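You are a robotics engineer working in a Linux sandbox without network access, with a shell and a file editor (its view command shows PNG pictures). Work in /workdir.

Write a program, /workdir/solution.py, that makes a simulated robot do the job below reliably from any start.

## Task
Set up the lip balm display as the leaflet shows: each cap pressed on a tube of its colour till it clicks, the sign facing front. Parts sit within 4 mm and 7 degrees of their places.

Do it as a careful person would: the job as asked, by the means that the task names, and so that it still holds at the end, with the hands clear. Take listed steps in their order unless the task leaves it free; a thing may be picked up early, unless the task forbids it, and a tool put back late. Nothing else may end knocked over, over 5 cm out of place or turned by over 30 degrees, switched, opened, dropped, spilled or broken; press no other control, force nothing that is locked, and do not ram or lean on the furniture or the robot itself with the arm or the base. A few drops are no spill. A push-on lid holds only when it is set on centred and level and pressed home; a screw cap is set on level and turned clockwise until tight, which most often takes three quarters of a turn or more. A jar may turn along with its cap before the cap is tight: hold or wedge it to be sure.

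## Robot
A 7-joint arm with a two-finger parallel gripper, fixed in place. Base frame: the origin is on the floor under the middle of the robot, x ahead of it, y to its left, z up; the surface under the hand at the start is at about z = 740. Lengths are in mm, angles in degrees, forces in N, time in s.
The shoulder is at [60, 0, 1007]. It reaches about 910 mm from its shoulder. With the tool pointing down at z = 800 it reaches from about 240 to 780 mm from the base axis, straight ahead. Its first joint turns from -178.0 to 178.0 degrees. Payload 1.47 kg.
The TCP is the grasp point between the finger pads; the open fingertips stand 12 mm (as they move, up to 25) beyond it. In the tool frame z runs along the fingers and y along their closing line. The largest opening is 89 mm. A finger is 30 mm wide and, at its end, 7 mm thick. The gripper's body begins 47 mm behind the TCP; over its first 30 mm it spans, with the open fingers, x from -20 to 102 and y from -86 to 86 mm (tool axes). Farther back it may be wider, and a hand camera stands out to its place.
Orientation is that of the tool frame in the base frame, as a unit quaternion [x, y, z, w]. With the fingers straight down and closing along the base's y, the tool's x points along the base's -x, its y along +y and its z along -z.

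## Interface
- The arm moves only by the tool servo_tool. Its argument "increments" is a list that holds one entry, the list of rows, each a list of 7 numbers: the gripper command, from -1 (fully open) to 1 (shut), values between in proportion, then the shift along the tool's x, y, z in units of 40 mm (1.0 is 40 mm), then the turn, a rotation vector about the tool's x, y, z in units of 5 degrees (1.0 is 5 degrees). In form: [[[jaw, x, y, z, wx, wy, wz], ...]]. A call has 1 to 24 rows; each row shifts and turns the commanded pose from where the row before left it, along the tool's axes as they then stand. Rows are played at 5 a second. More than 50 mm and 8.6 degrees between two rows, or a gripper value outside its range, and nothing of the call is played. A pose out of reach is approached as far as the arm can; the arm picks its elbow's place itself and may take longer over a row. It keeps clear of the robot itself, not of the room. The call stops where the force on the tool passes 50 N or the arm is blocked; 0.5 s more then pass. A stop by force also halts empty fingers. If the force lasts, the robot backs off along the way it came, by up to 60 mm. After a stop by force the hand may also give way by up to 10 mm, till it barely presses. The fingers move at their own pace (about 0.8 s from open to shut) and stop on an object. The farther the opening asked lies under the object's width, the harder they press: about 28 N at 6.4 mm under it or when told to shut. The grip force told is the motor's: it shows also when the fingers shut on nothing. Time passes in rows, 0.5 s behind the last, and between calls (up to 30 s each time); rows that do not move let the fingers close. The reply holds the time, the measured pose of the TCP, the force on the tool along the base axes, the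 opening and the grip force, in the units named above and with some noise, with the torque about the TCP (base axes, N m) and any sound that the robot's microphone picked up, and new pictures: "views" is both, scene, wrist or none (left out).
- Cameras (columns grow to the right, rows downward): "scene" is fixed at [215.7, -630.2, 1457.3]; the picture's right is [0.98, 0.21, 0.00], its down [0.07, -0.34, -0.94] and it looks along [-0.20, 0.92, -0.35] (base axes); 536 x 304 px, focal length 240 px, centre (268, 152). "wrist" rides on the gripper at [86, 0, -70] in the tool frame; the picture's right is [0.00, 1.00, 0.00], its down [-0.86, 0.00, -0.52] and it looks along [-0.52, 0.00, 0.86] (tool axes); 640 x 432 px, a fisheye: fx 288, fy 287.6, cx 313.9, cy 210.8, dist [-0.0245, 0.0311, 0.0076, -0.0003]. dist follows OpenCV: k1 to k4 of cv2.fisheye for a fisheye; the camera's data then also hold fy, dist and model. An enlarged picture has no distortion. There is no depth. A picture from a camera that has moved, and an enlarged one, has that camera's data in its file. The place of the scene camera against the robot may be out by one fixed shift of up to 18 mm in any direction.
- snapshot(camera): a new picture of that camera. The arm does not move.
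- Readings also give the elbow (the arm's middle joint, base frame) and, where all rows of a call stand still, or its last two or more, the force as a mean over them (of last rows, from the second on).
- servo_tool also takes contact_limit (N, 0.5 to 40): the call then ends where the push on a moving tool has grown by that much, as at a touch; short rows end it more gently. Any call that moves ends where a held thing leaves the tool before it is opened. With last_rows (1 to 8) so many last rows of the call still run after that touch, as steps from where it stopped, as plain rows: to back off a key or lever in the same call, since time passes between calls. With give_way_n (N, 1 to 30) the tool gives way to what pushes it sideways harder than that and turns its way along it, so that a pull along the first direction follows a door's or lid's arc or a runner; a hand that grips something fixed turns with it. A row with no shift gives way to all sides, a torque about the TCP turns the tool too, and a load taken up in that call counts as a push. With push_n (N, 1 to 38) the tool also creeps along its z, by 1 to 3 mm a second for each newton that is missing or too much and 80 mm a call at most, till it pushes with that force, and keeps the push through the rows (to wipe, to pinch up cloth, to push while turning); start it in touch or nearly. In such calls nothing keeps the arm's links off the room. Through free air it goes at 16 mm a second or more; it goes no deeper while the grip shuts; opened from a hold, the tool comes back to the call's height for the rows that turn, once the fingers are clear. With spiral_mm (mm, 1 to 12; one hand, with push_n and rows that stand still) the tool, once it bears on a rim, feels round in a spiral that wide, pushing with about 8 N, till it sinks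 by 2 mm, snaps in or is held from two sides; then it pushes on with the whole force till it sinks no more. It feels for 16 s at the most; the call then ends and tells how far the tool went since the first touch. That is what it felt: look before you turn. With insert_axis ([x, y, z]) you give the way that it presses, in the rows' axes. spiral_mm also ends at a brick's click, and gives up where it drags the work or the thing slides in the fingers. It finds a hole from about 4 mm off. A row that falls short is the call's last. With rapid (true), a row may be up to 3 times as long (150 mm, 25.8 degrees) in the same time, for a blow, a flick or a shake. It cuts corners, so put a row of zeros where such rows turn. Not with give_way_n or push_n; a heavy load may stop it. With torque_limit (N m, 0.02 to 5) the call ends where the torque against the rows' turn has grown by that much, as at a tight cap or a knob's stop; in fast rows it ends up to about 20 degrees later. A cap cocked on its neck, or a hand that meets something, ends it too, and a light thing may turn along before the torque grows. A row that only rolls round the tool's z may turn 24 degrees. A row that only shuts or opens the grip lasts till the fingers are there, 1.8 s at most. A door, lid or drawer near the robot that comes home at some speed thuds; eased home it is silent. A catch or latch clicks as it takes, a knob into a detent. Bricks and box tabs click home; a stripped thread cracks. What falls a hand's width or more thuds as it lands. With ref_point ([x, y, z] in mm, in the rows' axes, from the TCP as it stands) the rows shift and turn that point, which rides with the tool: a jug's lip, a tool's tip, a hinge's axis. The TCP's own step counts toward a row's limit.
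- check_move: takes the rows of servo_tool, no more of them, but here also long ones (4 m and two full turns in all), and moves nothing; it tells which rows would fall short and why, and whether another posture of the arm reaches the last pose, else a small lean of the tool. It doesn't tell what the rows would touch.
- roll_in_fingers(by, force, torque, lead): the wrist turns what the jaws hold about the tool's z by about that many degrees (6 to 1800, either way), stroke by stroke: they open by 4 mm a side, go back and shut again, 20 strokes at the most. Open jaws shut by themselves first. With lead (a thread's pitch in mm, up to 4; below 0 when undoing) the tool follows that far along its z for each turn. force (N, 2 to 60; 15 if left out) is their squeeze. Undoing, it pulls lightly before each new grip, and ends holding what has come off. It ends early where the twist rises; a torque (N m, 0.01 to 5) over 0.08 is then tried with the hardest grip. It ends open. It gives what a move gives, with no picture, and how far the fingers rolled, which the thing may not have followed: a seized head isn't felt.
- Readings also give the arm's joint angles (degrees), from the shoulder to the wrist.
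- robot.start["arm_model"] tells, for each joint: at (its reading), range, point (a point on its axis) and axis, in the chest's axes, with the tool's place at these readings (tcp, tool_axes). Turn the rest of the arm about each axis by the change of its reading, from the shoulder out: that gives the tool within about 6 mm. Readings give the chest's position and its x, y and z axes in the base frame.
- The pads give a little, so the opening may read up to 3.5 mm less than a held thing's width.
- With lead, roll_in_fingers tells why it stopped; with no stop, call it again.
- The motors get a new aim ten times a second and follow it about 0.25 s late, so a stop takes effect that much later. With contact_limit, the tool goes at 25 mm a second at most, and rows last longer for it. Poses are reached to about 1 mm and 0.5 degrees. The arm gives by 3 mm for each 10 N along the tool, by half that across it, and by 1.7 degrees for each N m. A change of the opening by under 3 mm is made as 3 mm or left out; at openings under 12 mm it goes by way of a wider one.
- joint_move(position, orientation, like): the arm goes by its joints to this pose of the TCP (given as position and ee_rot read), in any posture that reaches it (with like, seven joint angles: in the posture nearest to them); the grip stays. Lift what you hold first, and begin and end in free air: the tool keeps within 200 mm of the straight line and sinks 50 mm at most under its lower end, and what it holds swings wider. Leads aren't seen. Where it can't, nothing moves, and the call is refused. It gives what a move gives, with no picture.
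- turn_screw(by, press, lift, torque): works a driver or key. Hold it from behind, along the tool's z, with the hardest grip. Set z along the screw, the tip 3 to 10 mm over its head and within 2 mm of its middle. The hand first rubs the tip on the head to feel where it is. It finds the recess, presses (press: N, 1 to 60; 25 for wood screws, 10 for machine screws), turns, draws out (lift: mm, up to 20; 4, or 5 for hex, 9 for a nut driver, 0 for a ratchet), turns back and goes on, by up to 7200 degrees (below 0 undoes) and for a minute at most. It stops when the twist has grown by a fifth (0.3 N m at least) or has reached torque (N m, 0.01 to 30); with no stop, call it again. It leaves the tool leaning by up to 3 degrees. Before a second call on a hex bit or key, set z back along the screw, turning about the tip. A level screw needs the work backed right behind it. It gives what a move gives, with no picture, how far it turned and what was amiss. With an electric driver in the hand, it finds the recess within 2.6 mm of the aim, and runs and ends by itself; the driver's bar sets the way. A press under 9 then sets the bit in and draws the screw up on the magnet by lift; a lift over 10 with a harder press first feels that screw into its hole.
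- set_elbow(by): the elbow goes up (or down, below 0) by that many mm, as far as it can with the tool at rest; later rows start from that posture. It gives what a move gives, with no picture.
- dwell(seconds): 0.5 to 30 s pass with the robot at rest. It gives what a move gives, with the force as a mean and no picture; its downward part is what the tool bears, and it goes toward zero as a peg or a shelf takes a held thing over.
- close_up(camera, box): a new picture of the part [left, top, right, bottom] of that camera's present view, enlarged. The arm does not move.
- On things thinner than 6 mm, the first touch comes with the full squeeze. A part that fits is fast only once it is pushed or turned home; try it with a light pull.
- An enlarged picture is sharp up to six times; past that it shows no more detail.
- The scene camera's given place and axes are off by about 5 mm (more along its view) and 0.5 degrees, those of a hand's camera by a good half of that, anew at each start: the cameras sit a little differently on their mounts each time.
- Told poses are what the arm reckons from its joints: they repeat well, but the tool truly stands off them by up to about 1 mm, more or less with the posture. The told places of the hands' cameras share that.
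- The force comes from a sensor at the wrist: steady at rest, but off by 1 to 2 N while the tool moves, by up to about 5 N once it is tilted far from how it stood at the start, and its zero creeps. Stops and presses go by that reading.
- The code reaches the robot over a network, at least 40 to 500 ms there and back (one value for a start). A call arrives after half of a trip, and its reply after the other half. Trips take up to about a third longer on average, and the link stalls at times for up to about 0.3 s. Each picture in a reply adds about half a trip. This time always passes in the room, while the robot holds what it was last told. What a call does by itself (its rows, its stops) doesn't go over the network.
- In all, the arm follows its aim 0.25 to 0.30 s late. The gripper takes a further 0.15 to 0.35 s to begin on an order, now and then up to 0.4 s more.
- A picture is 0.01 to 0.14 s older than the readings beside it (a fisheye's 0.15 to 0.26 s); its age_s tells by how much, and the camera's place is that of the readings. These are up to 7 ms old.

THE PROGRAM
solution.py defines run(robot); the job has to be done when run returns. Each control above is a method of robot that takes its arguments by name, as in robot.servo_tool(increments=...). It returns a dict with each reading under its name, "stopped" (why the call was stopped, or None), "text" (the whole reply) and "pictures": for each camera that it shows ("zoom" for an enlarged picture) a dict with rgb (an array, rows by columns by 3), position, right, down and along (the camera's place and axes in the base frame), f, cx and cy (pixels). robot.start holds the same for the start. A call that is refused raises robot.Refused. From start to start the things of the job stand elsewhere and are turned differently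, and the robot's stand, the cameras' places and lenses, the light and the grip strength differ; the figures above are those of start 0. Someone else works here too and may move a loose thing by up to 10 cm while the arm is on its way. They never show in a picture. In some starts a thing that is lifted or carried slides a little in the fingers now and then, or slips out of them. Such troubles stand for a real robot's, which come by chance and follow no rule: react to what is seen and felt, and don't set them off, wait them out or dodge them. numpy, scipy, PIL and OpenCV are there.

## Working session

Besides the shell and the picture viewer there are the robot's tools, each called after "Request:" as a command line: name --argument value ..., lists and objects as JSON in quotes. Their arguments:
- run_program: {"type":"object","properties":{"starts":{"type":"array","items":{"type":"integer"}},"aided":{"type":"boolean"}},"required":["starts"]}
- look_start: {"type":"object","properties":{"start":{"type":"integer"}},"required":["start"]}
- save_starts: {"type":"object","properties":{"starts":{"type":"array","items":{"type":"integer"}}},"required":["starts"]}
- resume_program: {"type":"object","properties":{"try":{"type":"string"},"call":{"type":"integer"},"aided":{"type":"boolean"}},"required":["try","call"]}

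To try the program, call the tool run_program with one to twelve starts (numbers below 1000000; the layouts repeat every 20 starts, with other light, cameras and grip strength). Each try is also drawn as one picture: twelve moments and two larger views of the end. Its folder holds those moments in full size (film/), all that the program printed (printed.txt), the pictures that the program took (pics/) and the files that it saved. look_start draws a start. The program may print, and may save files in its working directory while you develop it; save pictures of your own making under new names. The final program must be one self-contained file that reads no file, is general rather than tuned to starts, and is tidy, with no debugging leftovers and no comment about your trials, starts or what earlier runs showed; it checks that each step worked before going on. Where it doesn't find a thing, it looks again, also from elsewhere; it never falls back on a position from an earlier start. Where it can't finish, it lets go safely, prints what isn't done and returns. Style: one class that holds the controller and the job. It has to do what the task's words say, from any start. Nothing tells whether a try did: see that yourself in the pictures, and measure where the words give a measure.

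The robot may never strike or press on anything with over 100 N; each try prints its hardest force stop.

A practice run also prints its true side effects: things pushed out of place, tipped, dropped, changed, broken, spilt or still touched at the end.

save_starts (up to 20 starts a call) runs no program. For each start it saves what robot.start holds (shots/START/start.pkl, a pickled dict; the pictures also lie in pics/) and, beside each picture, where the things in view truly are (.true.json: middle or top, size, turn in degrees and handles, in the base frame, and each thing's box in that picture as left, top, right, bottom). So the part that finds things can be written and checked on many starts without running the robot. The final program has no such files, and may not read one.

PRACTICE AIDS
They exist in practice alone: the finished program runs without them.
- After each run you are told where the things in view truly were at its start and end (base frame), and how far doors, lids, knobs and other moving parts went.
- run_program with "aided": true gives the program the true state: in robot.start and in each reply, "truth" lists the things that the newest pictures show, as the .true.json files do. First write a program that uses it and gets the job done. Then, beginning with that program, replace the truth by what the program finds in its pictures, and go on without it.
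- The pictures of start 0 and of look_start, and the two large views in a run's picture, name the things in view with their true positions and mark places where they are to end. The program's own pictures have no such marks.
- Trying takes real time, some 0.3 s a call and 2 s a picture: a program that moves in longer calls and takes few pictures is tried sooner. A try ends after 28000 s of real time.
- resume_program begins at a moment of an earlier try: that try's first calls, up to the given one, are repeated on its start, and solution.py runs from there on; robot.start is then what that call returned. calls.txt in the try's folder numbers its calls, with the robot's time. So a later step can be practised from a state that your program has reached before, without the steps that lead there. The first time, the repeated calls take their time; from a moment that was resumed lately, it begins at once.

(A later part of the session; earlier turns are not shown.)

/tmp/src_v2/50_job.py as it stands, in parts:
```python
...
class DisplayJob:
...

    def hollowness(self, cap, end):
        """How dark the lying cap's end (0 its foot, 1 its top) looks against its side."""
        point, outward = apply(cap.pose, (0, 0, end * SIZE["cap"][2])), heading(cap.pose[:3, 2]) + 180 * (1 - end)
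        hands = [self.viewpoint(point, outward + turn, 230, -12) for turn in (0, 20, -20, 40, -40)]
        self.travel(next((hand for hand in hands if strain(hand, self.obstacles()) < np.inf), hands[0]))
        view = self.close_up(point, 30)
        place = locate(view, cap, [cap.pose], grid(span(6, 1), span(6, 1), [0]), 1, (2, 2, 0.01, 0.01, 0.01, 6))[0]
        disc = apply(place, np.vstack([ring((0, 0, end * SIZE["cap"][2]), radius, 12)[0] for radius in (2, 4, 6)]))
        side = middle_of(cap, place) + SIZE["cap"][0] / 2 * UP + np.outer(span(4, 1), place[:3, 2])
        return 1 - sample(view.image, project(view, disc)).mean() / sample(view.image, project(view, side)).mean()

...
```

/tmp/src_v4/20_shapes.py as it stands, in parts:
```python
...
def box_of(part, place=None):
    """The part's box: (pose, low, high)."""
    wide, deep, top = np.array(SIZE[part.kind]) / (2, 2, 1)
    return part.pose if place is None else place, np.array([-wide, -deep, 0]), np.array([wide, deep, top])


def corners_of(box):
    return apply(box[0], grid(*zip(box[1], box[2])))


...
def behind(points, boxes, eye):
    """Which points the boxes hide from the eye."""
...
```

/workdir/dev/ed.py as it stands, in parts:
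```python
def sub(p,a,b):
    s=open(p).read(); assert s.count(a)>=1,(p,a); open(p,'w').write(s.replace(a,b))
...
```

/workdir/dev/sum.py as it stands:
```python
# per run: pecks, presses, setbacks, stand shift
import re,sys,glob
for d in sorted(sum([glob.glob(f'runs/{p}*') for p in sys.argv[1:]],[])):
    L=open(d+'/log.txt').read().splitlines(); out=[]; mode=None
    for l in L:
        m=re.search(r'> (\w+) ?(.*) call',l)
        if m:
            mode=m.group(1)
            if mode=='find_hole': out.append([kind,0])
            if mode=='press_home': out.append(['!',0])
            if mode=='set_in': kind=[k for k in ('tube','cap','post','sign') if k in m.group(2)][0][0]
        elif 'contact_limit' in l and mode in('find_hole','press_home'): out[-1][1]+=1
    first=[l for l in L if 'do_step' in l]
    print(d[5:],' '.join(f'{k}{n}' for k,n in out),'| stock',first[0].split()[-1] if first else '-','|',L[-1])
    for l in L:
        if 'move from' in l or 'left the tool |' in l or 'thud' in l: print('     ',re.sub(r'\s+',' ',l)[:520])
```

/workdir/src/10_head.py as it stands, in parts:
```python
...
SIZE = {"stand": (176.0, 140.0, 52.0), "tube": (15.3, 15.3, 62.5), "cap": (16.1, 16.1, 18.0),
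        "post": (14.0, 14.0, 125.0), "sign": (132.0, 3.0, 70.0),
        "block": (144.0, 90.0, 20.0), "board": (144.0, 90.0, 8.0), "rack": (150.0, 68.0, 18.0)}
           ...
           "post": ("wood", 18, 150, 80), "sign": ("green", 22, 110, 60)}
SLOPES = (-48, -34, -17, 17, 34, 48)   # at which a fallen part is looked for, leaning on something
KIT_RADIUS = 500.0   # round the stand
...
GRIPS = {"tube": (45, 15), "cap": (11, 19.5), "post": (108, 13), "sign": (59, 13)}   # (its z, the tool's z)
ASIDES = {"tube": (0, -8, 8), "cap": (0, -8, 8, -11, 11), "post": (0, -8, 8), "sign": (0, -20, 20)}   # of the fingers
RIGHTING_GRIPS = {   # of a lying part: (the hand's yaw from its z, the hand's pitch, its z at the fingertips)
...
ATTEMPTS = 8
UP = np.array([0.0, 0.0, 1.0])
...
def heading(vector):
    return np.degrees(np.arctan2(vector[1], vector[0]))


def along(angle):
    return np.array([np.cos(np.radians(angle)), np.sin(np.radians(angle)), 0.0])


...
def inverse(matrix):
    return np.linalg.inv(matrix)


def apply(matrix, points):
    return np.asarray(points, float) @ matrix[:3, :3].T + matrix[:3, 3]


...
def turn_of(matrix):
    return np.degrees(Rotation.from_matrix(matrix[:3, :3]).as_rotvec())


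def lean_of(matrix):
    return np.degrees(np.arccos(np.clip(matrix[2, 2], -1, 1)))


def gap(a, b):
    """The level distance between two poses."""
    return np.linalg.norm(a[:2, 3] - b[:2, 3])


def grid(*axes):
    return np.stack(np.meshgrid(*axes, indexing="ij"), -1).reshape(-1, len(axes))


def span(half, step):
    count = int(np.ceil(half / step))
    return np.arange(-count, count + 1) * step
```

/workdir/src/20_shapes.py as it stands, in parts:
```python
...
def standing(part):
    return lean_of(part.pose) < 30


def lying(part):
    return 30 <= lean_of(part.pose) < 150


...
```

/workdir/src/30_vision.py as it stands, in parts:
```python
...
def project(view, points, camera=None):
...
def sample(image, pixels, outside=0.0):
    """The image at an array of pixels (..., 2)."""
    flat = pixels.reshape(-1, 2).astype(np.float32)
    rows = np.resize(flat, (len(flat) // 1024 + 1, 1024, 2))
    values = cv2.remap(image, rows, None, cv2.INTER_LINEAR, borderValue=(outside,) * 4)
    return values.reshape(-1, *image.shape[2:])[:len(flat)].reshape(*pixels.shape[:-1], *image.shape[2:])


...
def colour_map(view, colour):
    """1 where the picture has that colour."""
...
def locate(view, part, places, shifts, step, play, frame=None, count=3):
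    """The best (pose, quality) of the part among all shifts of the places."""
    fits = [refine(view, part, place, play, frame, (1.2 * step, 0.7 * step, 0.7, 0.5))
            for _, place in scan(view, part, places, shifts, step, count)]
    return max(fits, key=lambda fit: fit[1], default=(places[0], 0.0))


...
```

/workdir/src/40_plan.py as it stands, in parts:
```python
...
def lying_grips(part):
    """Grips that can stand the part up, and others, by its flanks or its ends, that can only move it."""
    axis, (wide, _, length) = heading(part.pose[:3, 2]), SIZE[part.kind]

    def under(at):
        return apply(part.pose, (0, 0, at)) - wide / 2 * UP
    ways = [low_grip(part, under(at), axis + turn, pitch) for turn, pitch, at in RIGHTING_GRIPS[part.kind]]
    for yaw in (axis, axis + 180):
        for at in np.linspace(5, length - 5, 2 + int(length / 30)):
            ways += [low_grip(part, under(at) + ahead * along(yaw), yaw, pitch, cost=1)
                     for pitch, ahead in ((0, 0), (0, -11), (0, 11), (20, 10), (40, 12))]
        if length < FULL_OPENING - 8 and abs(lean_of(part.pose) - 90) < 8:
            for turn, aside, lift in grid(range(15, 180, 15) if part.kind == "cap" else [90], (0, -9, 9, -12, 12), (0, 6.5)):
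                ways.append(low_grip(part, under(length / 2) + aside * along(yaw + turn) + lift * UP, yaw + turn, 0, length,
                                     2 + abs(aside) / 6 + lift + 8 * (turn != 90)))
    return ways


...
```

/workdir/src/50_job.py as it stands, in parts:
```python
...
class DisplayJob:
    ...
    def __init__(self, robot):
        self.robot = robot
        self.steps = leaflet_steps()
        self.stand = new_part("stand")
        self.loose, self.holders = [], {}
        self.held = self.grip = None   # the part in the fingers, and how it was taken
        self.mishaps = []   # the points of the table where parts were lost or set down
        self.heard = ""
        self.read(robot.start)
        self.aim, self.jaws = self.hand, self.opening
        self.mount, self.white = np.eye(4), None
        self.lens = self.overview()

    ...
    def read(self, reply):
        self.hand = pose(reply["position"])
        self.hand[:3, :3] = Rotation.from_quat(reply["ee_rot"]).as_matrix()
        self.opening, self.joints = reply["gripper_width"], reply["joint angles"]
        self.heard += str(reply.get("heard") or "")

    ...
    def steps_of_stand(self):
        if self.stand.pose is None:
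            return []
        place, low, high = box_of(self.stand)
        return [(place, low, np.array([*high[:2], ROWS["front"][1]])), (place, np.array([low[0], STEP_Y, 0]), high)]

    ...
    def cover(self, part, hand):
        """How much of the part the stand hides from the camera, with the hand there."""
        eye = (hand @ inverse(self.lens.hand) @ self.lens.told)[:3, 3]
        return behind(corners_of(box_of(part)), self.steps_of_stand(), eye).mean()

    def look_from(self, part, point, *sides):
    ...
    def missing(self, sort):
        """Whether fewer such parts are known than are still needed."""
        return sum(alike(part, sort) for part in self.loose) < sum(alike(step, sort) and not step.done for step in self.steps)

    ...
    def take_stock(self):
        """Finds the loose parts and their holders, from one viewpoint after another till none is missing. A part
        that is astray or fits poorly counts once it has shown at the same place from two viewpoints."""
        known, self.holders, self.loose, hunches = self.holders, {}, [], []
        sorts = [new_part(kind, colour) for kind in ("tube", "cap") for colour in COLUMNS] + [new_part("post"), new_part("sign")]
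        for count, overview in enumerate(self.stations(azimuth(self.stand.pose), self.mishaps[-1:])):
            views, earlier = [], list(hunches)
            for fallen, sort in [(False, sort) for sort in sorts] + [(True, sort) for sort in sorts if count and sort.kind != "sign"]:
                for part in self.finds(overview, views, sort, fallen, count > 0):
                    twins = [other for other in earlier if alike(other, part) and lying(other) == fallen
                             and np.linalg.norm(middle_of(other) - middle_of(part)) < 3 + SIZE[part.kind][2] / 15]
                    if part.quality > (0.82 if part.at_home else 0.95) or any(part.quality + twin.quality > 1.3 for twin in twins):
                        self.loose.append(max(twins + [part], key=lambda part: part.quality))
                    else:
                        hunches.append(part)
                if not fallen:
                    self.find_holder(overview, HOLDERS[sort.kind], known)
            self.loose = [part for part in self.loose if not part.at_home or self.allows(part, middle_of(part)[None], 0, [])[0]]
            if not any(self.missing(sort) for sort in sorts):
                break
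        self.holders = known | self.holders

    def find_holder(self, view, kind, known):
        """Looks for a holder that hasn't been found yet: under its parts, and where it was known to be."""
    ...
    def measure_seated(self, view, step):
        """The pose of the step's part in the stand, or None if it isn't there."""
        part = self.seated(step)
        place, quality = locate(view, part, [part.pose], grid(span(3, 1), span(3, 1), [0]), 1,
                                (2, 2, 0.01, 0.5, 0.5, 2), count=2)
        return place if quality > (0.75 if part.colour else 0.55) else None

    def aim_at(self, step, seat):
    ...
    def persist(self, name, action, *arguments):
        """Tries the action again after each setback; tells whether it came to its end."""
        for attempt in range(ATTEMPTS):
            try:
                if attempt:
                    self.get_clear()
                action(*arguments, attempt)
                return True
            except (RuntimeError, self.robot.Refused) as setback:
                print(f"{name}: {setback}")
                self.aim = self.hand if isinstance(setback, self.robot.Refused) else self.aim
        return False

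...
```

View /workdir/dev/out.png

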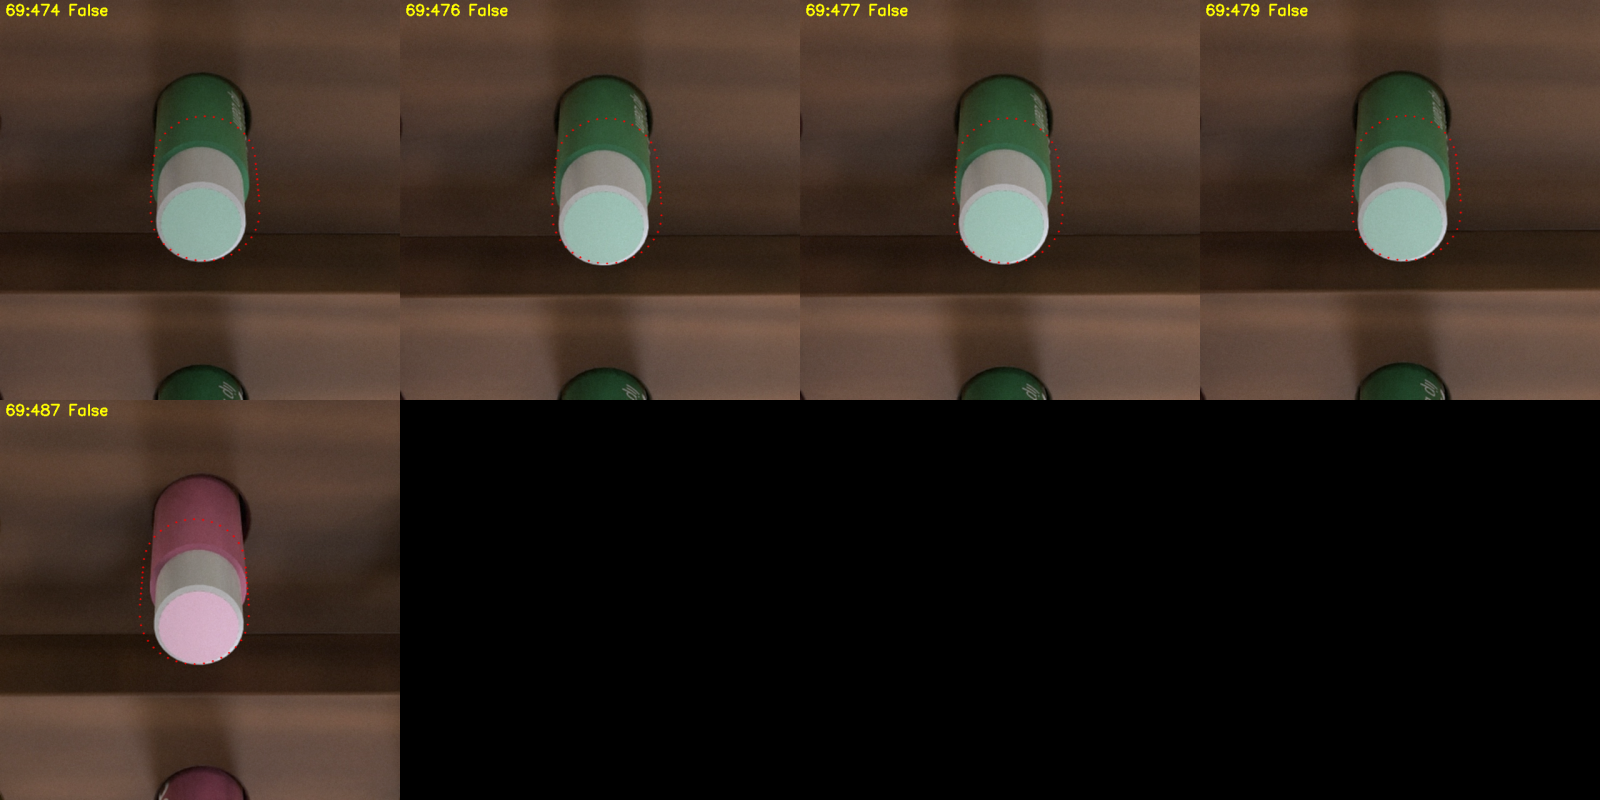

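```bash
cd /workdir && cat > /tmp/e.py <<'EOF'
exec(open('dev/ed.py').read())
# 2: bare neck
sub(V,'def hollowness(','''def covers_neck(view, cap):
    """Whether the cap's colour shows where a bare tube has its white neck."""
    facing = heading(apply(inverse(cap.pose), view.camera[:3, 3]))
    band = [0.42 * SIZE["cap"][0] * along(facing + turn) + z * UP for turn, z in grid((-50, -15, 15, 50), (8, 10, 12))]
    return sample(colour_map(view, cap.colour), project(view, apply(cap.pose, band))).mean() > 0.72


def hollowness(''')
sub(J,'''        place, quality = locate(view, part, [part.pose], grid(span(3, 1), span(3, 1), [0]), 1,
                                (2, 2, 0.01, 0.5, 0.5, 2), count=2)
        return place if quality > (0.75 if part.colour else 0.55) else None
''','''        part.pose, quality = locate(view, part, [part.pose], grid(span(3, 1), span(3, 1), [0]), 1,
                                    (2, 2, 0.01, 0.5, 0.5, 2), count=2)
        if part.kind == "cap":
            return part.pose if quality > 0.6 and covers_neck(view, part) else None
        return part.pose if quality > (0.75 if part.kind == "tube" else 0.55) else None
''')
# 3: strays need two viewpoints, or count as a last resort
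sub(J,'''if part.quality > (0.82 if part.at_home else 0.95) or any(''','''if part.at_home and part.quality > 0.82 or any(''')
sub(J,'''                break
        self.holders = known | self.holders
''','''                break
        for part in sorted(hunches, key=lambda part: -part.quality):
            if part.quality > 0.85 and self.missing(part) and all(gap(part.pose, other.pose) > 10 for other in self.loose):
                self.loose.append(part)
        self.holders = known | self.holders
''')
sub(J,'''that is astray or fits poorly counts once it has shown at the same place from two viewpoints."""''','''that is astray or fits poorly counts once it has shown at the same place from two viewpoints, or
        if nothing better turns up."""''')
# 4: steeper slopes
sub(H,'SLOPES = (-48, -34, -17, 17, 34, 48) ','SLOPES = (-63, -48, -34, -17, 17, 34, 48, 63) ')
sub(S,'return lean_of(part.pose) < 30','return lean_of(part.pose) < 20')
sub(S,'return 30 <= lean_of(part.pose) < 150','return 20 <= lean_of(part.pose) < 160')
# 5: more grips
sub(H,'ASIDES = {"tube": (0, -8, 8), "cap": (0, -8, 8, -11, 11), "post": (0, -8, 8), "sign": (0, -20, 20)}   # of the fingers',
      'ASIDES = {"tube": (0, -8, 8, -11, 11), "cap": (0, -8, 8, -11, 11),   # of the fingers, from the part\'s axis\n          "post": (0, -8, 8), "sign": (0, -20, 20)}')
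sub(P,'if part.kind == "cap" else [90]','if part.kind == "cap" else (75, 90, 105)')
# 6: shun poses of setbacks
sub(J,'''        self.heard = ""
        self.read(robot.start)''','''        self.setbacks = []   # the hand's poses at those of the present step
        self.heard = ""
        self.read(robot.start)''')
sub(J,'''        """How much of the part the stand hides from the camera, with the hand there."""
        eye = (hand @ inverse(self.lens.hand) @ self.lens.told)[:3, 3]
        return behind(corners_of(box_of(part)), self.steps_of_stand(), eye).mean()
''','''        """How badly the camera sees the part with the hand there: for the stand, or going by setbacks."""
        eye = (hand @ inverse(self.lens.hand) @ self.lens.told)[:3, 3]
        setbacks = sum(gap(hand, other) < 80 and np.linalg.norm(turn_of(inverse(hand) @ other)) < 35 for other in self.setbacks)
        return behind(corners_of(box_of(part)), self.steps_of_stand(), eye).mean() + setbacks / 3
''')
sub(J,'''        for attempt in range(ATTEMPTS):
            try:''','''        self.setbacks = []
        for attempt in range(ATTEMPTS):
            try:''')
sub(J,'''                print(f"{name}: {setback}")
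''','''                print(f"{name}: {setback}")
                self.setbacks += [] if self.held else [self.hand]
''')
EOF
python /tmp/e.py && sed -i 's/"""The hand.s poses/"""The hand'"'"'s poses/' src/50_job.py && ./build.sh && cat dev/drop.py
```

```text
1624 solution.py


# ================================================================ practice: simulated drops
import zlib
def _scenario(self):
    rng = np.random.default_rng(zlib.crc32(self.robot.start["pictures"]["wrist"]["rgb"].tobytes()))
    if not self.persist("looking round", self.prepare): return
    order = DROP_STEPS
    pending = set(DROP_AT)
    _carry, _follow, _do = DisplayJob.carry, DisplayJob.follow, DisplayJob.set_in
    def set_in(self, step):
        _S.drop = self.steps.index(step) in pending; pending.discard(self.steps.index(step)); _S.follows = 0
        return _do(self, step)
    def follow(self, aims):
        if getattr(_S, "drop", False):
            _S.follows += 1
            if _S.follows == 2:
                _S.drop = False; k = int(rng.uniform(0.1, 0.9) * len(aims)); tilt = rng.choice(DROP_TILTS)
                if tilt:
                    self.play(aims[:k + 1]); self.move(raised(self.aim, DROP_LIFT) @ pose(turn=(0, tilt, 0))); self.jaws = 40; self.play([self.aim] * 4)
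                else:
                    self.play(aims[:max(k - 2, 1)]); self.jaws = 40; self.play(aims[max(k - 2, 1):k + 4] or [self.aim])
                log("DROPPED", self.held.kind, desc(self.hand @ self.grip.hold)); self.jaws = OPEN
                raise RuntimeError("dropped on purpose")
        return _follow(self, aims)
    DisplayJob.set_in, DisplayJob.follow = set_in, follow
    for i in order:
        step = self.steps[i]
        if not self.persist(step.name, self.do_step, step): print("FAILED", step.name); break
    self.persist("withdrawing", self.withdraw)
DisplayJob.run = _scenario
```

Request:
run_program --starts '[75]' --aided true

```text
start 75: the program ran to its end; ended at 610 s after 343 calls; force stops 0; side effects: none; picture: runs/035_start75/film.png
truly, at the start (base frame, mm): display stand middle [372.0, 245.0, 766.0], turned 129.0 degrees; mint lip balm middle [281.0, 426.0, 776.0], turned -136.0 degrees; rose lip balm middle [221.0, 458.0, 776.0], turned -111.0 degrees; honey lip balm middle [318.0, 482.0, 776.0], turned -86.0 degrees; mint lip balm middle [233.0, 413.0, 776.0], turned -61.0 degrees; rose lip balm middle [329.0, 438.0, 776.0], turned -36.0 degrees; honey lip balm middle [270.0, 470.0, 776.0], turned -11.0 degrees; sign post middle [544.0, 315.0, 806.0], turned -46.0 degrees; sign post middle [586.0, 272.0, 806.0], turned -136.0 degrees; display sign middle [592.0, 319.0, 781.0], turned -46.0 degrees; balm cap middle [510.0, 103.0, 757.0], turned 20.0 degrees; balm cap middle [596.0, 147.0, 757.0], turned 143.0 degrees; balm cap middle [566.0, 107.0, 757.0], turned 143.0 degrees; balm cap middle [559.0, 175.0, 757.0], turned 143.0 degrees; balm cap middle [529.0, 135.0, 757.0], turned 143.0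 degrees; balm cap middle [555.0, 72.0, 757.0], turned -125.0 degrees
truly, at the end (base frame, mm): display stand middle [372.0, 245.0, 766.0], turned 129.0 degrees; mint lip balm middle [435.0, 239.0, 781.0], turned -136.0 degrees; rose lip balm middle [371.0, 244.0, 803.0], turned -48.0 degrees; honey lip balm middle [378.0, 308.0, 781.0], turned -107.0 degrees; mint lip balm middle [399.0, 209.0, 803.0], turned -146.0 degrees; rose lip balm middle [407.0, 274.0, 781.0], turned -73.0 degrees; honey lip balm middle [342.0, 279.0, 803.0], turned -10.0 degrees; sign post middle [376.0, 161.0, 824.0], turned 129.0 degrees; sign post middle [290.0, 266.0, 824.0], turned -51.0 degrees; display sign middle [333.0, 214.0, 875.0], turned 129.0 degrees; balm cap middle [399.0, 209.0, 830.0], turned 21.0 degrees; balm cap middle [407.0, 274.0, 808.0], turned 172.0 degrees; balm cap middle [378.0, 308.0, 808.0], turned 169.0 degrees; balm cap middle [435.0, 239.0, 808.0], turned 174.0 degrees; balm cap middle [371.0, 244.0, 830.0], turned 170.0 degrees; balm cap middle [342.0, 279.0, 830.0], turned -64.0 degrees
The display is set up.
```

```bash
cd /workdir && ls runs/035_start75 | grep -v "^v[0-9]"; cat runs/035_start75/printed.txt; ls runs/035_start75/film | head -30; python dev/sum.py 035
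```

```text
calls.txt
film
film.png
fits.pkl
log.txt
pics
printed.txt
solution.py
The display is set up.
00_0s.png
01_28s.png
02_63s.png
03_89s.png
04_116s.png
05_145s.png
06_198s.png
07_250s.png
08_310s.png
09_386s.png
10_510s.png
11_610s.png
035_start75 t1 t1 t1 c1 !1 c1 !1 c1 !1 t1 t1 t1 c1 !1 c1 !1 c1 !1 p4 p4 s2 | stock 33 | [ 609.4] end cpu 54
```

Request:
run_program --starts '[76,77,78,79,80,81,82,83,84,85]'

```text
start 76: the program ran to its end; ended at 809 s after 441 calls; force stops 0; side effects: none; picture: runs/036_start76/film.png
truly, at the start (base frame, mm): display stand middle [465.0, 179.0, 766.0], turned -43.0 degrees; mint lip balm middle [401.0, 429.0, 776.0], turned -128.0 degrees; rose lip balm middle [337.0, 453.0, 776.0], turned -103.0 degrees; honey lip balm middle [429.0, 491.0, 776.0], turned -78.0 degrees; mint lip balm middle [354.0, 410.0, 776.0], turned -53.0 degrees; rose lip balm middle [447.0, 448.0, 776.0], turned -28.0 degrees; honey lip balm middle [383.0, 472.0, 776.0], turned -3.0 degrees; sign post middle [711.0, 211.0, 806.0], turned -51.0 degrees; sign post middle [749.0, 165.0, 806.0], turned -141.0 degrees; display sign middle [758.0, 211.0, 781.0], turned -51.0 degrees; balm cap middle [574.0, 13.0, 757.0], turned 29.0 degrees; balm cap middle [673.0, 65.0, 757.0], turned 135.0 degrees; balm cap middle [647.0, 11.0, 757.0], turned 16.0 degrees; balm cap middle [641.0, 97.0, 757.0], turned 135.0 degrees; balm cap middle [605.0, 62.0, 757.0], turned 135.0 degrees; balm cap middle [603.0, -6.0, 757.0], turned 135.0 degrees
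truly, at the end (base frame, mm): display stand middle [465.0, 179.0, 766.0], turned -43.0 degrees; mint lip balm middle [402.0, 178.0, 781.0], turned -127.0 degrees; rose lip balm middle [467.0, 181.0, 803.0], turned 166.0 degrees; honey lip balm middle [468.0, 116.0, 781.0], turned -87.0 degrees; mint lip balm middle [434.0, 212.0, 803.0], turned -126.0 degrees; rose lip balm middle [434.0, 147.0, 781.0], turned -58.0 degrees; honey lip balm middle [500.0, 150.0, 803.0], turned -129.0 degrees; sign post middle [450.0, 263.0, 824.0], turned -43.0 degrees; sign post middle [549.0, 169.0, 824.0], turned 137.0 degrees; display sign middle [501.0, 216.0, 875.0], turned -43.0 degrees; balm cap middle [434.0, 212.0, 830.0], turned 51.0 degrees; balm cap middle [434.0, 147.0, 808.0], turned 172.0 degrees; balm cap middle [468.0, 116.0, 808.0], turned -78.0 degrees; balm cap middle [402.0, 178.0, 808.0], turned 156.0 degrees; balm cap middle [467.0, 181.0, 830.0], turned 93.0 degrees; balm cap middle [500.0, 150.0, 830.0], turned 129.0 degrees
honey cap of the back row: a move fell short (stopped in row 3: the held thing left the tool; the commanded pose is now the measured one)
The display is set up.

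start 77: the program ran to its end; ended at 636 s after 354 calls; force stops 0; side effects: none; picture: runs/036_start77/film.png
truly, at the start (base frame, mm): display stand middle [438.0, -84.0, 766.0], turned 108.0 degrees; mint lip balm middle [543.0, 101.0, 776.0], turned -159.0 degrees; rose lip balm middle [501.0, 155.0, 776.0], turned -134.0 degrees; honey lip balm middle [599.0, 139.0, 776.0], turned -109.0 degrees; mint lip balm middle [493.0, 109.0, 776.0], turned -84.0 degrees; rose lip balm middle [592.0, 93.0, 776.0], turned -59.0 degrees; honey lip balm middle [550.0, 147.0, 776.0], turned -34.0 degrees; sign post middle [542.0, -280.0, 806.0], turned -98.0 degrees; sign post middle [533.0, -340.0, 806.0], turned 172.0 degrees; display sign middle [574.0, -315.0, 781.0], turned -98.0 degrees; balm cap middle [313.0, -246.0, 757.0], turned 59.0 degrees; balm cap middle [407.0, -302.0, 757.0], turned 95.0 degrees; balm cap middle [358.0, -307.0, 757.0], turned 95.0 degrees; balm cap middle [395.0, -243.0, 757.0], turned 49.0 degrees; balm cap middle [353.0, -261.0, 757.0], turned 95.0 degrees; balm cap middle [308.0, -312.0, 757.0], turned 95.0 degrees
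truly, at the end (base frame, mm): display stand middle [438.0, -84.0, 766.0], turned 108.0 degrees; mint lip balm middle [495.0, -113.0, 781.0], turned -157.0 degrees; rose lip balm middle [436.0, -85.0, 803.0], turned 155.0 degrees; honey lip balm middle [468.0, -27.0, 781.0], turned -101.0 degrees; mint lip balm middle [450.0, -127.0, 803.0], turned 177.0 degrees; rose lip balm middle [482.0, -70.0, 781.0], turned -103.0 degrees; honey lip balm middle [423.0, -42.0, 803.0], turned -173.0 degrees; sign post middle [412.0, -164.0, 824.0], turned 108.0 degrees; sign post middle [370.0, -34.0, 824.0], turned -72.0 degrees; display sign middle [391.0, -100.0, 875.0], turned 108.0 degrees; balm cap middle [450.0, -127.0, 830.0], turned 173.0 degrees; balm cap middle [482.0, -70.0, 808.0], turned -179.0 degrees; balm cap middle [468.0, -27.0, 808.0], turned 159.0 degrees; balm cap middle [495.0, -113.0, 808.0], turned -106.0 degrees; balm cap middle [436.0, -85.0, 830.0], turned 75.0 degrees; balm cap middle [423.0, -42.0, 830.0], turned 84.0 degrees
The display is set up.

start 78: the program ran to its end; ended at 224 s after 119 calls; force stops 0; side effects: none; picture: runs/036_start78/film.png
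truly, at the start (base frame, mm): display stand middle [477.0, 216.0, 766.0], turned 75.0 degrees; mint lip balm middle [452.0, 450.0, 776.0], turned -111.0 degrees; rose lip balm middle [384.0, 454.0, 776.0], turned -86.0 degrees; honey lip balm middle [462.0, 517.0, 776.0], turned -61.0 degrees; mint lip balm middle [413.0, 419.0, 776.0], turned -36.0 degrees; rose lip balm middle [491.0, 482.0, 776.0], turned -11.0 degrees; honey lip balm middle [423.0, 486.0, 776.0], turned 14.0 degrees; sign post middle [714.0, 221.0, 806.0], turned -44.0 degrees; sign post middle [757.0, 179.0, 806.0], turned -134.0 degrees; display sign middle [761.0, 226.0, 781.0], turned -44.0 degrees; balm cap middle [589.0, 79.0, 757.0], turned 127.0 degrees; balm cap middle [696.0, 103.0, 757.0], turned 127.0 degrees; balm cap middle [656.0, 73.0, 757.0], turned 127.0 degrees; balm cap middle [669.0, 139.0, 757.0], turned 127.0 degrees; balm cap middle [629.0, 109.0, 757.0], turned 127.0 degrees; balm cap middle [626.0, 30.0, 757.0], turned -121.0 degrees
truly, at the end (base frame, mm): display stand middle [477.0, 216.0, 766.0], turned 75.0 degrees; mint lip balm middle [452.0, 450.0, 776.0], turned -111.0 degrees; rose lip balm middle [384.0, 454.0, 776.0], turned -86.0 degrees; honey lip balm middle [462.0, 517.0, 776.0], turned -61.0 degrees; mint lip balm middle [413.0, 419.0, 776.0], turned -36.0 degrees; rose lip balm middle [491.0, 482.0, 776.0], turned -11.0 degrees; honey lip balm middle [423.0, 486.0, 776.0], turned 14.0 degrees; sign post middle [714.0, 221.0, 806.0], turned -44.0 degrees; sign post middle [757.0, 179.0, 806.0], turned -134.0 degrees; display sign middle [761.0, 226.0, 781.0], turned -44.0 degrees
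looking round: the stand is not in sight
looking round: the stand is not in sight
looking round: the stand is not in sight
looking round: row 1 steps farther than a row can; nothing moved
looking round: row 1 steps farther than a row can; nothing moved
looking round: row 1 steps farther than a row can; nothing moved
looking round: row 1 steps farther than a row can; nothing moved
looking round: row 1 steps farther than a row can; nothing moved
Not done: mint tube of the back row, rose tube of the back row, honey tube of the back row, mint cap of the back row, rose cap of the back row, honey cap of the back row, mint tube of the front row, rose tube of the front row, honey tube of the front row, mint cap of the front row, rose cap of the front row, honey cap of the front row, left post, right post, sign

start 79: the program ran to its end; ended at 699 s after 410 calls; force stops 0; side effects: none; picture: runs/036_start79/film.png
truly, at the start (base frame, mm): display stand middle [273.0, 434.0, 766.0], turned -87.0 degrees; mint lip balm middle [132.0, 520.0, 776.0], turned -76.0 degrees; rose lip balm middle [74.0, 485.0, 776.0], turned -51.0 degrees; honey lip balm middle [101.0, 581.0, 776.0], turned -26.0 degrees; mint lip balm middle [119.0, 472.0, 776.0], turned -1.0 degrees; rose lip balm middle [146.0, 568.0, 776.0], turned 24.0 degrees; honey lip balm middle [88.0, 533.0, 776.0], turned 49.0 degrees; sign post middle [421.0, 564.0, 806.0], turned 7.0 degrees; sign post middle [481.0, 571.0, 806.0], turned -83.0 degrees; display sign middle [447.0, 604.0, 781.0], turned 7.0 degrees; balm cap middle [418.0, 323.0, 757.0], turned -102.0 degrees; balm cap middle [468.0, 440.0, 757.0], turned -174.0 degrees; balm cap middle [473.0, 390.0, 757.0], turned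 -174.0 degrees; balm cap middle [422.0, 436.0, 757.0], turned -174.0 degrees; balm cap middle [427.0, 386.0, 757.0], turned -174.0 degrees; balm cap middle [478.0, 341.0, 757.0], turned -174.0 degrees
truly, at the end (base frame, mm): display stand middle [273.0, 434.0, 766.0], turned -87.0 degrees; mint lip balm middle [225.0, 476.0, 781.0], turned 34.0 degrees; rose lip balm middle [275.0, 434.0, 803.0], turned -63.0 degrees; honey lip balm middle [231.0, 386.0, 781.0], turned -112.0 degrees; mint lip balm middle [272.0, 479.0, 803.0], turned -73.0 degrees; rose lip balm middle [228.0, 431.0, 781.0], turned -111.0 degrees; honey lip balm middle [277.0, 389.0, 803.0], turned -42.0 degrees; sign post middle [319.0, 505.0, 824.0], turned -87.0 degrees; sign post middle [327.0, 369.0, 824.0], turned 93.0 degrees; display sign middle [323.0, 437.0, 875.0], turned -87.0 degrees; balm cap middle [272.0, 479.0, 830.0], turned -60.0 degrees; balm cap middle [228.0, 431.0, 808.0], turned 151.0 degrees; balm cap middle [231.0, 386.0, 808.0], turned 158.0 degrees; balm cap middle [225.0, 476.0, 808.0], turned 164.0 degrees; balm cap middle [275.0, 434.0, 830.0], turned -146.0 degrees; balm cap middle [277.0, 389.0, 830.0], turned -127.0 degrees
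mint cap of the front row: the tube is not in its hole
The display is set up.

start 80: the program ran to its end; ended at 712 s after 362 calls; force stops 0; side effects: none; picture: runs/036_start80/film.png
truly, at the start (base frame, mm): display stand middle [365.0, 326.0, 766.0], turned -143.0 degrees; mint lip balm middle [205.0, 370.0, 776.0], turned -90.0 degrees; rose lip balm middle [140.0, 349.0, 776.0], turned -65.0 degrees; honey lip balm middle [190.0, 436.0, 776.0], turned -40.0 degrees; mint lip balm middle [180.0, 326.0, 776.0], turned -15.0 degrees; rose lip balm middle [230.0, 413.0, 776.0], turned 10.0 degrees; honey lip balm middle [165.0, 392.0, 776.0], turned 35.0 degrees; sign post middle [543.0, 265.0, 806.0], turned -42.0 degrees; sign post middle [588.0, 225.0, 806.0], turned -132.0 degrees; display sign middle [590.0, 272.0, 781.0], turned -42.0 degrees; balm cap middle [385.0, 122.0, 757.0], turned 131.0 degrees; balm cap middle [490.0, 154.0, 757.0], turned 131.0 degrees; balm cap middle [452.0, 121.0, 757.0], turned 131.0 degrees; balm cap middle [460.0, 188.0, 757.0], turned 131.0 degrees; balm cap middle [420.0, 170.0, 757.0], turned -45.0 degrees; balm cap middle [400.0, 91.0, 757.0], turned 29.0 degrees
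truly, at the end (base frame, mm): display stand middle [365.0, 326.0, 766.0], turned -143.0 degrees; mint lip balm middle [374.0, 389.0, 781.0], turned -24.0 degrees; rose lip balm middle [366.0, 325.0, 803.0], turned -91.0 degrees; honey lip balm middle [301.0, 335.0, 781.0], turned 20.0 degrees; mint lip balm middle [402.0, 352.0, 803.0], turned -113.0 degrees; rose lip balm middle [338.0, 362.0, 781.0], turned -165.0 degrees; honey lip balm middle [330.0, 298.0, 803.0], turned 71.0 degrees; sign post middle [449.0, 327.0, 824.0], turned -143.0 degrees; sign post middle [340.0, 246.0, 824.0], turned 37.0 degrees; display sign middle [395.0, 286.0, 875.0], turned -143.0 degrees; balm cap middle [402.0, 352.0, 830.0], turned -132.0 degrees; balm cap middle [338.0, 362.0, 808.0], turned -82.0 degrees; balm cap middle [301.0, 335.0, 808.0], turned -116.0 degrees; balm cap middle [374.0, 389.0, 808.0], turned -93.0 degrees; balm cap middle [366.0, 325.0, 830.0], turned 54.0 degrees; balm cap middle [330.0, 298.0, 830.0], turned 31.0 degrees
The display is set up.

start 81: the program ran to its end; ended at 683 s after 339 calls; force stops 0; side effects: none; picture: runs/036_start81/film.png
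truly, at the start (base frame, mm): display stand middle [489.0, -182.0, 766.0], turned 66.0 degrees; mint lip balm middle [523.0, 14.0, 776.0], turned -173.0 degrees; rose lip balm middle [495.0, 75.0, 776.0], turned -148.0 degrees; honey lip balm middle [587.0, 36.0, 776.0], turned -123.0 degrees; mint lip balm middle [477.0, 33.0, 776.0], turned -98.0 degrees; rose lip balm middle [569.0, -6.0, 776.0], turned -73.0 degrees; honey lip balm middle [541.0, 56.0, 776.0], turned -48.0 degrees; sign post middle [513.0, -382.0, 806.0], turned -76.0 degrees; sign post middle [528.0, -440.0, 806.0], turned -166.0 degrees; display sign middle [556.0, -402.0, 781.0], turned -76.0 degrees; balm cap middle [323.0, -354.0, 757.0], turned 81.0 degrees; balm cap middle [430.0, -410.0, 757.0], turned 62.0 degrees; balm cap middle [365.0, -408.0, 757.0], turned 81.0 degrees; balm cap middle [422.0, -370.0, 757.0], turned 81.0 degrees; balm cap middle [373.0, -362.0, 757.0], turned 81.0 degrees; balm cap middle [316.0, -400.0, 757.0], turned 81.0 degrees
truly, at the end (base frame, mm): display stand middle [489.0, -182.0, 766.0], turned 66.0 degrees; mint lip balm middle [513.0, -241.0, 781.0], turned 164.0 degrees; rose lip balm middle [488.0, -181.0, 803.0], turned -127.0 degrees; honey lip balm middle [549.0, -159.0, 781.0], turned -146.0 degrees; mint lip balm middle [470.0, -223.0, 803.0], turned 163.0 degrees; rose lip balm middle [531.0, -200.0, 781.0], turned -140.0 degrees; honey lip balm middle [506.0, -140.0, 803.0], turned 148.0 degrees; sign post middle [416.0, -224.0, 824.0], turned 66.0 degrees; sign post middle [471.0, -99.0, 824.0], turned -113.0 degrees; display sign middle [444.0, -162.0, 875.0], turned 66.0 degrees; balm cap middle [470.0, -222.0, 831.0], turned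 104.0 degrees; balm cap middle [531.0, -200.0, 808.0], turned 111.0 degrees; balm cap middle [549.0, -159.0, 808.0], turned 104.0 degrees; balm cap middle [513.0, -241.0, 808.0], turned 147.0 degrees; balm cap middle [488.0, -181.0, 830.0], turned 159.0 degrees; balm cap middle [506.0, -140.0, 830.0], turned 113.0 degrees
The display is set up.

start 82: the program ran to its end; ended at 925 s after 444 calls; force stops 0; side effects: none; picture: runs/036_start82/film.png
truly, at the start (base frame, mm): display stand middle [520.0, 234.0, 766.0], turned -46.0 degrees; mint lip balm middle [348.0, 297.0, 776.0], turned -131.0 degrees; rose lip balm middle [286.0, 324.0, 776.0], turned -106.0 degrees; honey lip balm middle [381.0, 357.0, 776.0], turned -81.0 degrees; mint lip balm middle [301.0, 281.0, 776.0], turned -56.0 degrees; rose lip balm middle [396.0, 313.0, 776.0], turned -31.0 degrees; honey lip balm middle [333.0, 341.0, 776.0], turned -6.0 degrees; sign post middle [701.0, 168.0, 806.0], turned -60.0 degrees; sign post middle [731.0, 116.0, 806.0], turned -150.0 degrees; display sign middle [748.0, 160.0, 781.0], turned -60.0 degrees; balm cap middle [511.0, 76.0, 748.0], turned 102.0 degrees; balm cap middle [658.0, 34.0, 757.0], turned 118.0 degrees; balm cap middle [614.0, 10.0, 757.0], turned 118.0 degrees; balm cap middle [637.0, 74.0, 757.0], turned 118.0 degrees; balm cap middle [593.0, 50.0, 757.0], turned 118.0 degrees; balm cap middle [570.0, -14.0, 757.0], turned 118.0 degrees
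truly, at the end (base frame, mm): display stand middle [520.0, 234.0, 766.0], turned -46.0 degrees; mint lip balm middle [457.0, 235.0, 781.0], turned -130.0 degrees; rose lip balm middle [522.0, 235.0, 803.0], turned -176.0 degrees; honey lip balm middle [520.0, 170.0, 781.0], turned -81.0 degrees; mint lip balm middle [490.0, 268.0, 803.0], turned -126.0 degrees; rose lip balm middle [488.0, 202.0, 781.0], turned -76.0 degrees; honey lip balm middle [553.0, 203.0, 803.0], turned -128.0 degrees; sign post middle [508.0, 317.0, 824.0], turned -45.0 degrees; sign post middle [604.0, 220.0, 825.0], turned 134.0 degrees; display sign middle [557.0, 268.0, 875.0], turned -45.0 degrees; balm cap middle [490.0, 268.0, 830.0], turned 81.0 degrees; balm cap middle [488.0, 202.0, 808.0], turned 165.0 degrees; balm cap middle [520.0, 170.0, 808.0], turned 162.0 degrees; balm cap middle [457.0, 235.0, 808.0], turned -165.0 degrees; balm cap middle [522.0, 235.0, 830.0], turned 81.0 degrees; balm cap middle [553.0, 203.0, 830.0], turned 89.0 degrees
honey cap of the front row: the tube is not in its hole
The display is set up.

start 83: the program ran to its end; ended at 778 s after 398 calls; force stops 0; side effects: none; picture: runs/036_start83/film.png
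truly, at the start (base frame, mm): display stand middle [481.0, 425.0, 766.0], turned -28.0 degrees; mint lip balm middle [279.0, 496.0, 776.0], turned -83.0 degrees; rose lip balm middle [217.0, 468.0, 776.0], turned -58.0 degrees; honey lip balm middle [257.0, 560.0, 776.0], turned -33.0 degrees; mint lip balm middle [260.0, 450.0, 776.0], turned -8.0 degrees; rose lip balm middle [299.0, 541.0, 776.0], turned 17.0 degrees; honey lip balm middle [237.0, 514.0, 776.0], turned 42.0 degrees; sign post middle [664.0, 341.0, 806.0], turned -59.0 degrees; sign post middle [695.0, 290.0, 806.0], turned -149.0 degrees; display sign middle [711.0, 334.0, 781.0], turned -59.0 degrees; balm cap middle [462.0, 203.0, 757.0], turned 133.0 degrees; balm cap middle [566.0, 238.0, 757.0], turned 133.0 degrees; balm cap middle [530.0, 203.0, 757.0], turned 133.0 degrees; balm cap middle [513.0, 271.0, 757.0], turned 45.0 degrees; balm cap middle [498.0, 237.0, 757.0], turned 133.0 degrees; balm cap middle [493.0, 169.0, 757.0], turned 133.0 degrees
truly, at the end (base frame, mm): display stand middle [481.0, 425.0, 766.0], turned -28.0 degrees; mint lip balm middle [420.0, 407.0, 781.0], turned -81.0 degrees; rose lip balm middle [482.0, 427.0, 803.0], turned -131.0 degrees; honey lip balm middle [499.0, 364.0, 781.0], turned -40.0 degrees; mint lip balm middle [442.0, 448.0, 803.0], turned 58.0 degrees; rose lip balm middle [459.0, 386.0, 781.0], turned -47.0 degrees; honey lip balm middle [521.0, 405.0, 803.0], turned 61.0 degrees; sign post middle [444.0, 501.0, 824.0], turned -28.0 degrees; sign post middle [564.0, 437.0, 824.0], turned 152.0 degrees; display sign middle [504.0, 470.0, 875.0], turned -28.0 degrees; balm cap middle [442.0, 448.0, 830.0], turned 170.0 degrees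; balm cap middle [459.0, 386.0, 808.0], turned 175.0 degrees; balm cap middle [499.0, 364.0, 808.0], turned 173.0 degrees; balm cap middle [420.0, 407.0, 808.0], turned 143.0 degrees; balm cap middle [482.0, 427.0, 830.0], turned 80.0 degrees; balm cap middle [521.0, 405.0, 830.0], turned 108.0 degrees
The display is set up.

start 84: the program ran to its end; ended at 615 s after 358 calls; force stops 0; side effects: none; picture: runs/036_start84/film.png
truly, at the start (base frame, mm): display stand middle [459.0, 263.0, 766.0], turned 52.0 degrees; mint lip balm middle [354.0, 425.0, 776.0], turned -99.0 degrees; rose lip balm middle [286.0, 415.0, 776.0], turned -74.0 degrees; honey lip balm middle [349.0, 493.0, 776.0], turned -49.0 degrees; mint lip balm middle [322.0, 386.0, 776.0], turned -24.0 degrees; rose lip balm middle [385.0, 464.0, 776.0], turned 1.0 degrees; honey lip balm middle [318.0, 454.0, 776.0], turned 26.0 degrees; sign post middle [669.0, 212.0, 806.0], turned -56.0 degrees; sign post middle [702.0, 163.0, 806.0], turned -146.0 degrees; display sign middle [716.0, 208.0, 781.0], turned -56.0 degrees; balm cap middle [492.0, 58.0, 757.0], turned 148.0 degrees; balm cap middle [584.0, 119.0, 757.0], turned 148.0 degrees; balm cap middle [557.0, 76.0, 757.0], turned 148.0 degrees; balm cap middle [536.0, 158.0, 757.0], turned 115.0 degrees; balm cap middle [509.0, 123.0, 757.0], turned 138.0 degrees; balm cap middle [531.0, 34.0, 757.0], turned 148.0 degrees
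truly, at the end (base frame, mm): display stand middle [459.0, 263.0, 766.0], turned 52.0 degrees; mint lip balm middle [466.0, 200.0, 781.0], turned 161.0 degrees; rose lip balm middle [457.0, 265.0, 803.0], turned -100.0 degrees; honey lip balm middle [522.0, 271.0, 781.0], turned -142.0 degrees; mint lip balm middle [430.0, 229.0, 803.0], turned -124.0 degrees; rose lip balm middle [494.0, 236.0, 781.0], turned -143.0 degrees; honey lip balm middle [485.0, 300.0, 803.0], turned -38.0 degrees; sign post middle [378.0, 240.0, 824.0], turned 52.0 degrees; sign post middle [461.0, 348.0, 824.0], turned -128.0 degrees; display sign middle [420.0, 295.0, 875.0], turned 52.0 degrees; balm cap middle [430.0, 229.0, 830.0], turned 174.0 degrees; balm cap middle [494.0, 236.0, 808.0], turned 83.0 degrees; balm cap middle [522.0, 271.0, 808.0], turned 100.0 degrees; balm cap middle [466.0, 200.0, 808.0], turned -119.0 degrees; balm cap middle [457.0, 265.0, 830.0], turned -135.0 degrees; balm cap middle [485.0, 300.0, 830.0], turned 175.0 degrees
The display is set up.

start 85: the program ran to its end; ended at 919 s after 491 calls; force stops 0; side effects: none; picture: runs/036_start85/film.png
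truly, at the start (base frame, mm): display stand middle [474.0, 286.0, 766.0], turned 64.0 degrees; mint lip balm middle [380.0, 439.0, 776.0], turned -120.0 degrees; rose lip balm middle [314.0, 454.0, 776.0], turned -95.0 degrees; honey lip balm middle [400.0, 504.0, 776.0], turned -70.0 degrees; mint lip balm middle [337.0, 414.0, 776.0], turned -45.0 degrees; rose lip balm middle [423.0, 464.0, 776.0], turned -20.0 degrees; honey lip balm middle [357.0, 479.0, 776.0], turned 5.0 degrees; sign post middle [679.0, 248.0, 806.0], turned -44.0 degrees; sign post middle [723.0, 206.0, 806.0], turned -134.0 degrees; display sign middle [726.0, 253.0, 781.0], turned -44.0 degrees; balm cap middle [509.0, 75.0, 757.0], turned 122.0 degrees; balm cap middle [618.0, 89.0, 757.0], turned 122.0 degrees; balm cap middle [576.0, 63.0, 757.0], turned 122.0 degrees; balm cap middle [594.0, 128.0, 757.0], turned 122.0 degrees; balm cap middle [538.0, 111.0, 757.0], turned -65.0 degrees; balm cap middle [517.0, 37.0, 757.0], turned 142.0 degrees
truly, at the end (base frame, mm): display stand middle [474.0, 286.0, 766.0], turned 64.0 degrees; mint lip balm middle [495.0, 226.0, 781.0], turned 168.0 degrees; rose lip balm middle [472.0, 287.0, 803.0], turned -106.0 degrees; honey lip balm middle [534.0, 306.0, 781.0], turned -150.0 degrees; mint lip balm middle [453.0, 247.0, 803.0], turned -132.0 degrees; rose lip balm middle [514.0, 266.0, 781.0], turned -134.0 degrees; honey lip balm middle [492.0, 328.0, 803.0], turned -20.0 degrees; sign post middle [399.0, 247.0, 824.0], turned 64.0 degrees; sign post middle [459.0, 369.0, 824.0], turned -116.0 degrees; display sign middle [430.0, 308.0, 875.0], turned 64.0 degrees; balm cap middle [453.0, 247.0, 830.0], turned -169.0 degrees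; balm cap middle [514.0, 266.0, 808.0], turned 87.0 degrees; balm cap middle [534.0, 306.0, 808.0], turned 86.0 degrees; balm cap middle [495.0, 226.0, 809.0], turned 88.0 degrees; balm cap middle [472.0, 287.0, 830.0], turned 60.0 degrees; balm cap middle [492.0, 328.0, 830.0], turned 0.0 degrees
honey cap of the back row: a move fell short (stopped in row 5: the held thing left the tool; the commanded pose is now the measured one)
sign: the sign is not where it was
The display is set up.
```

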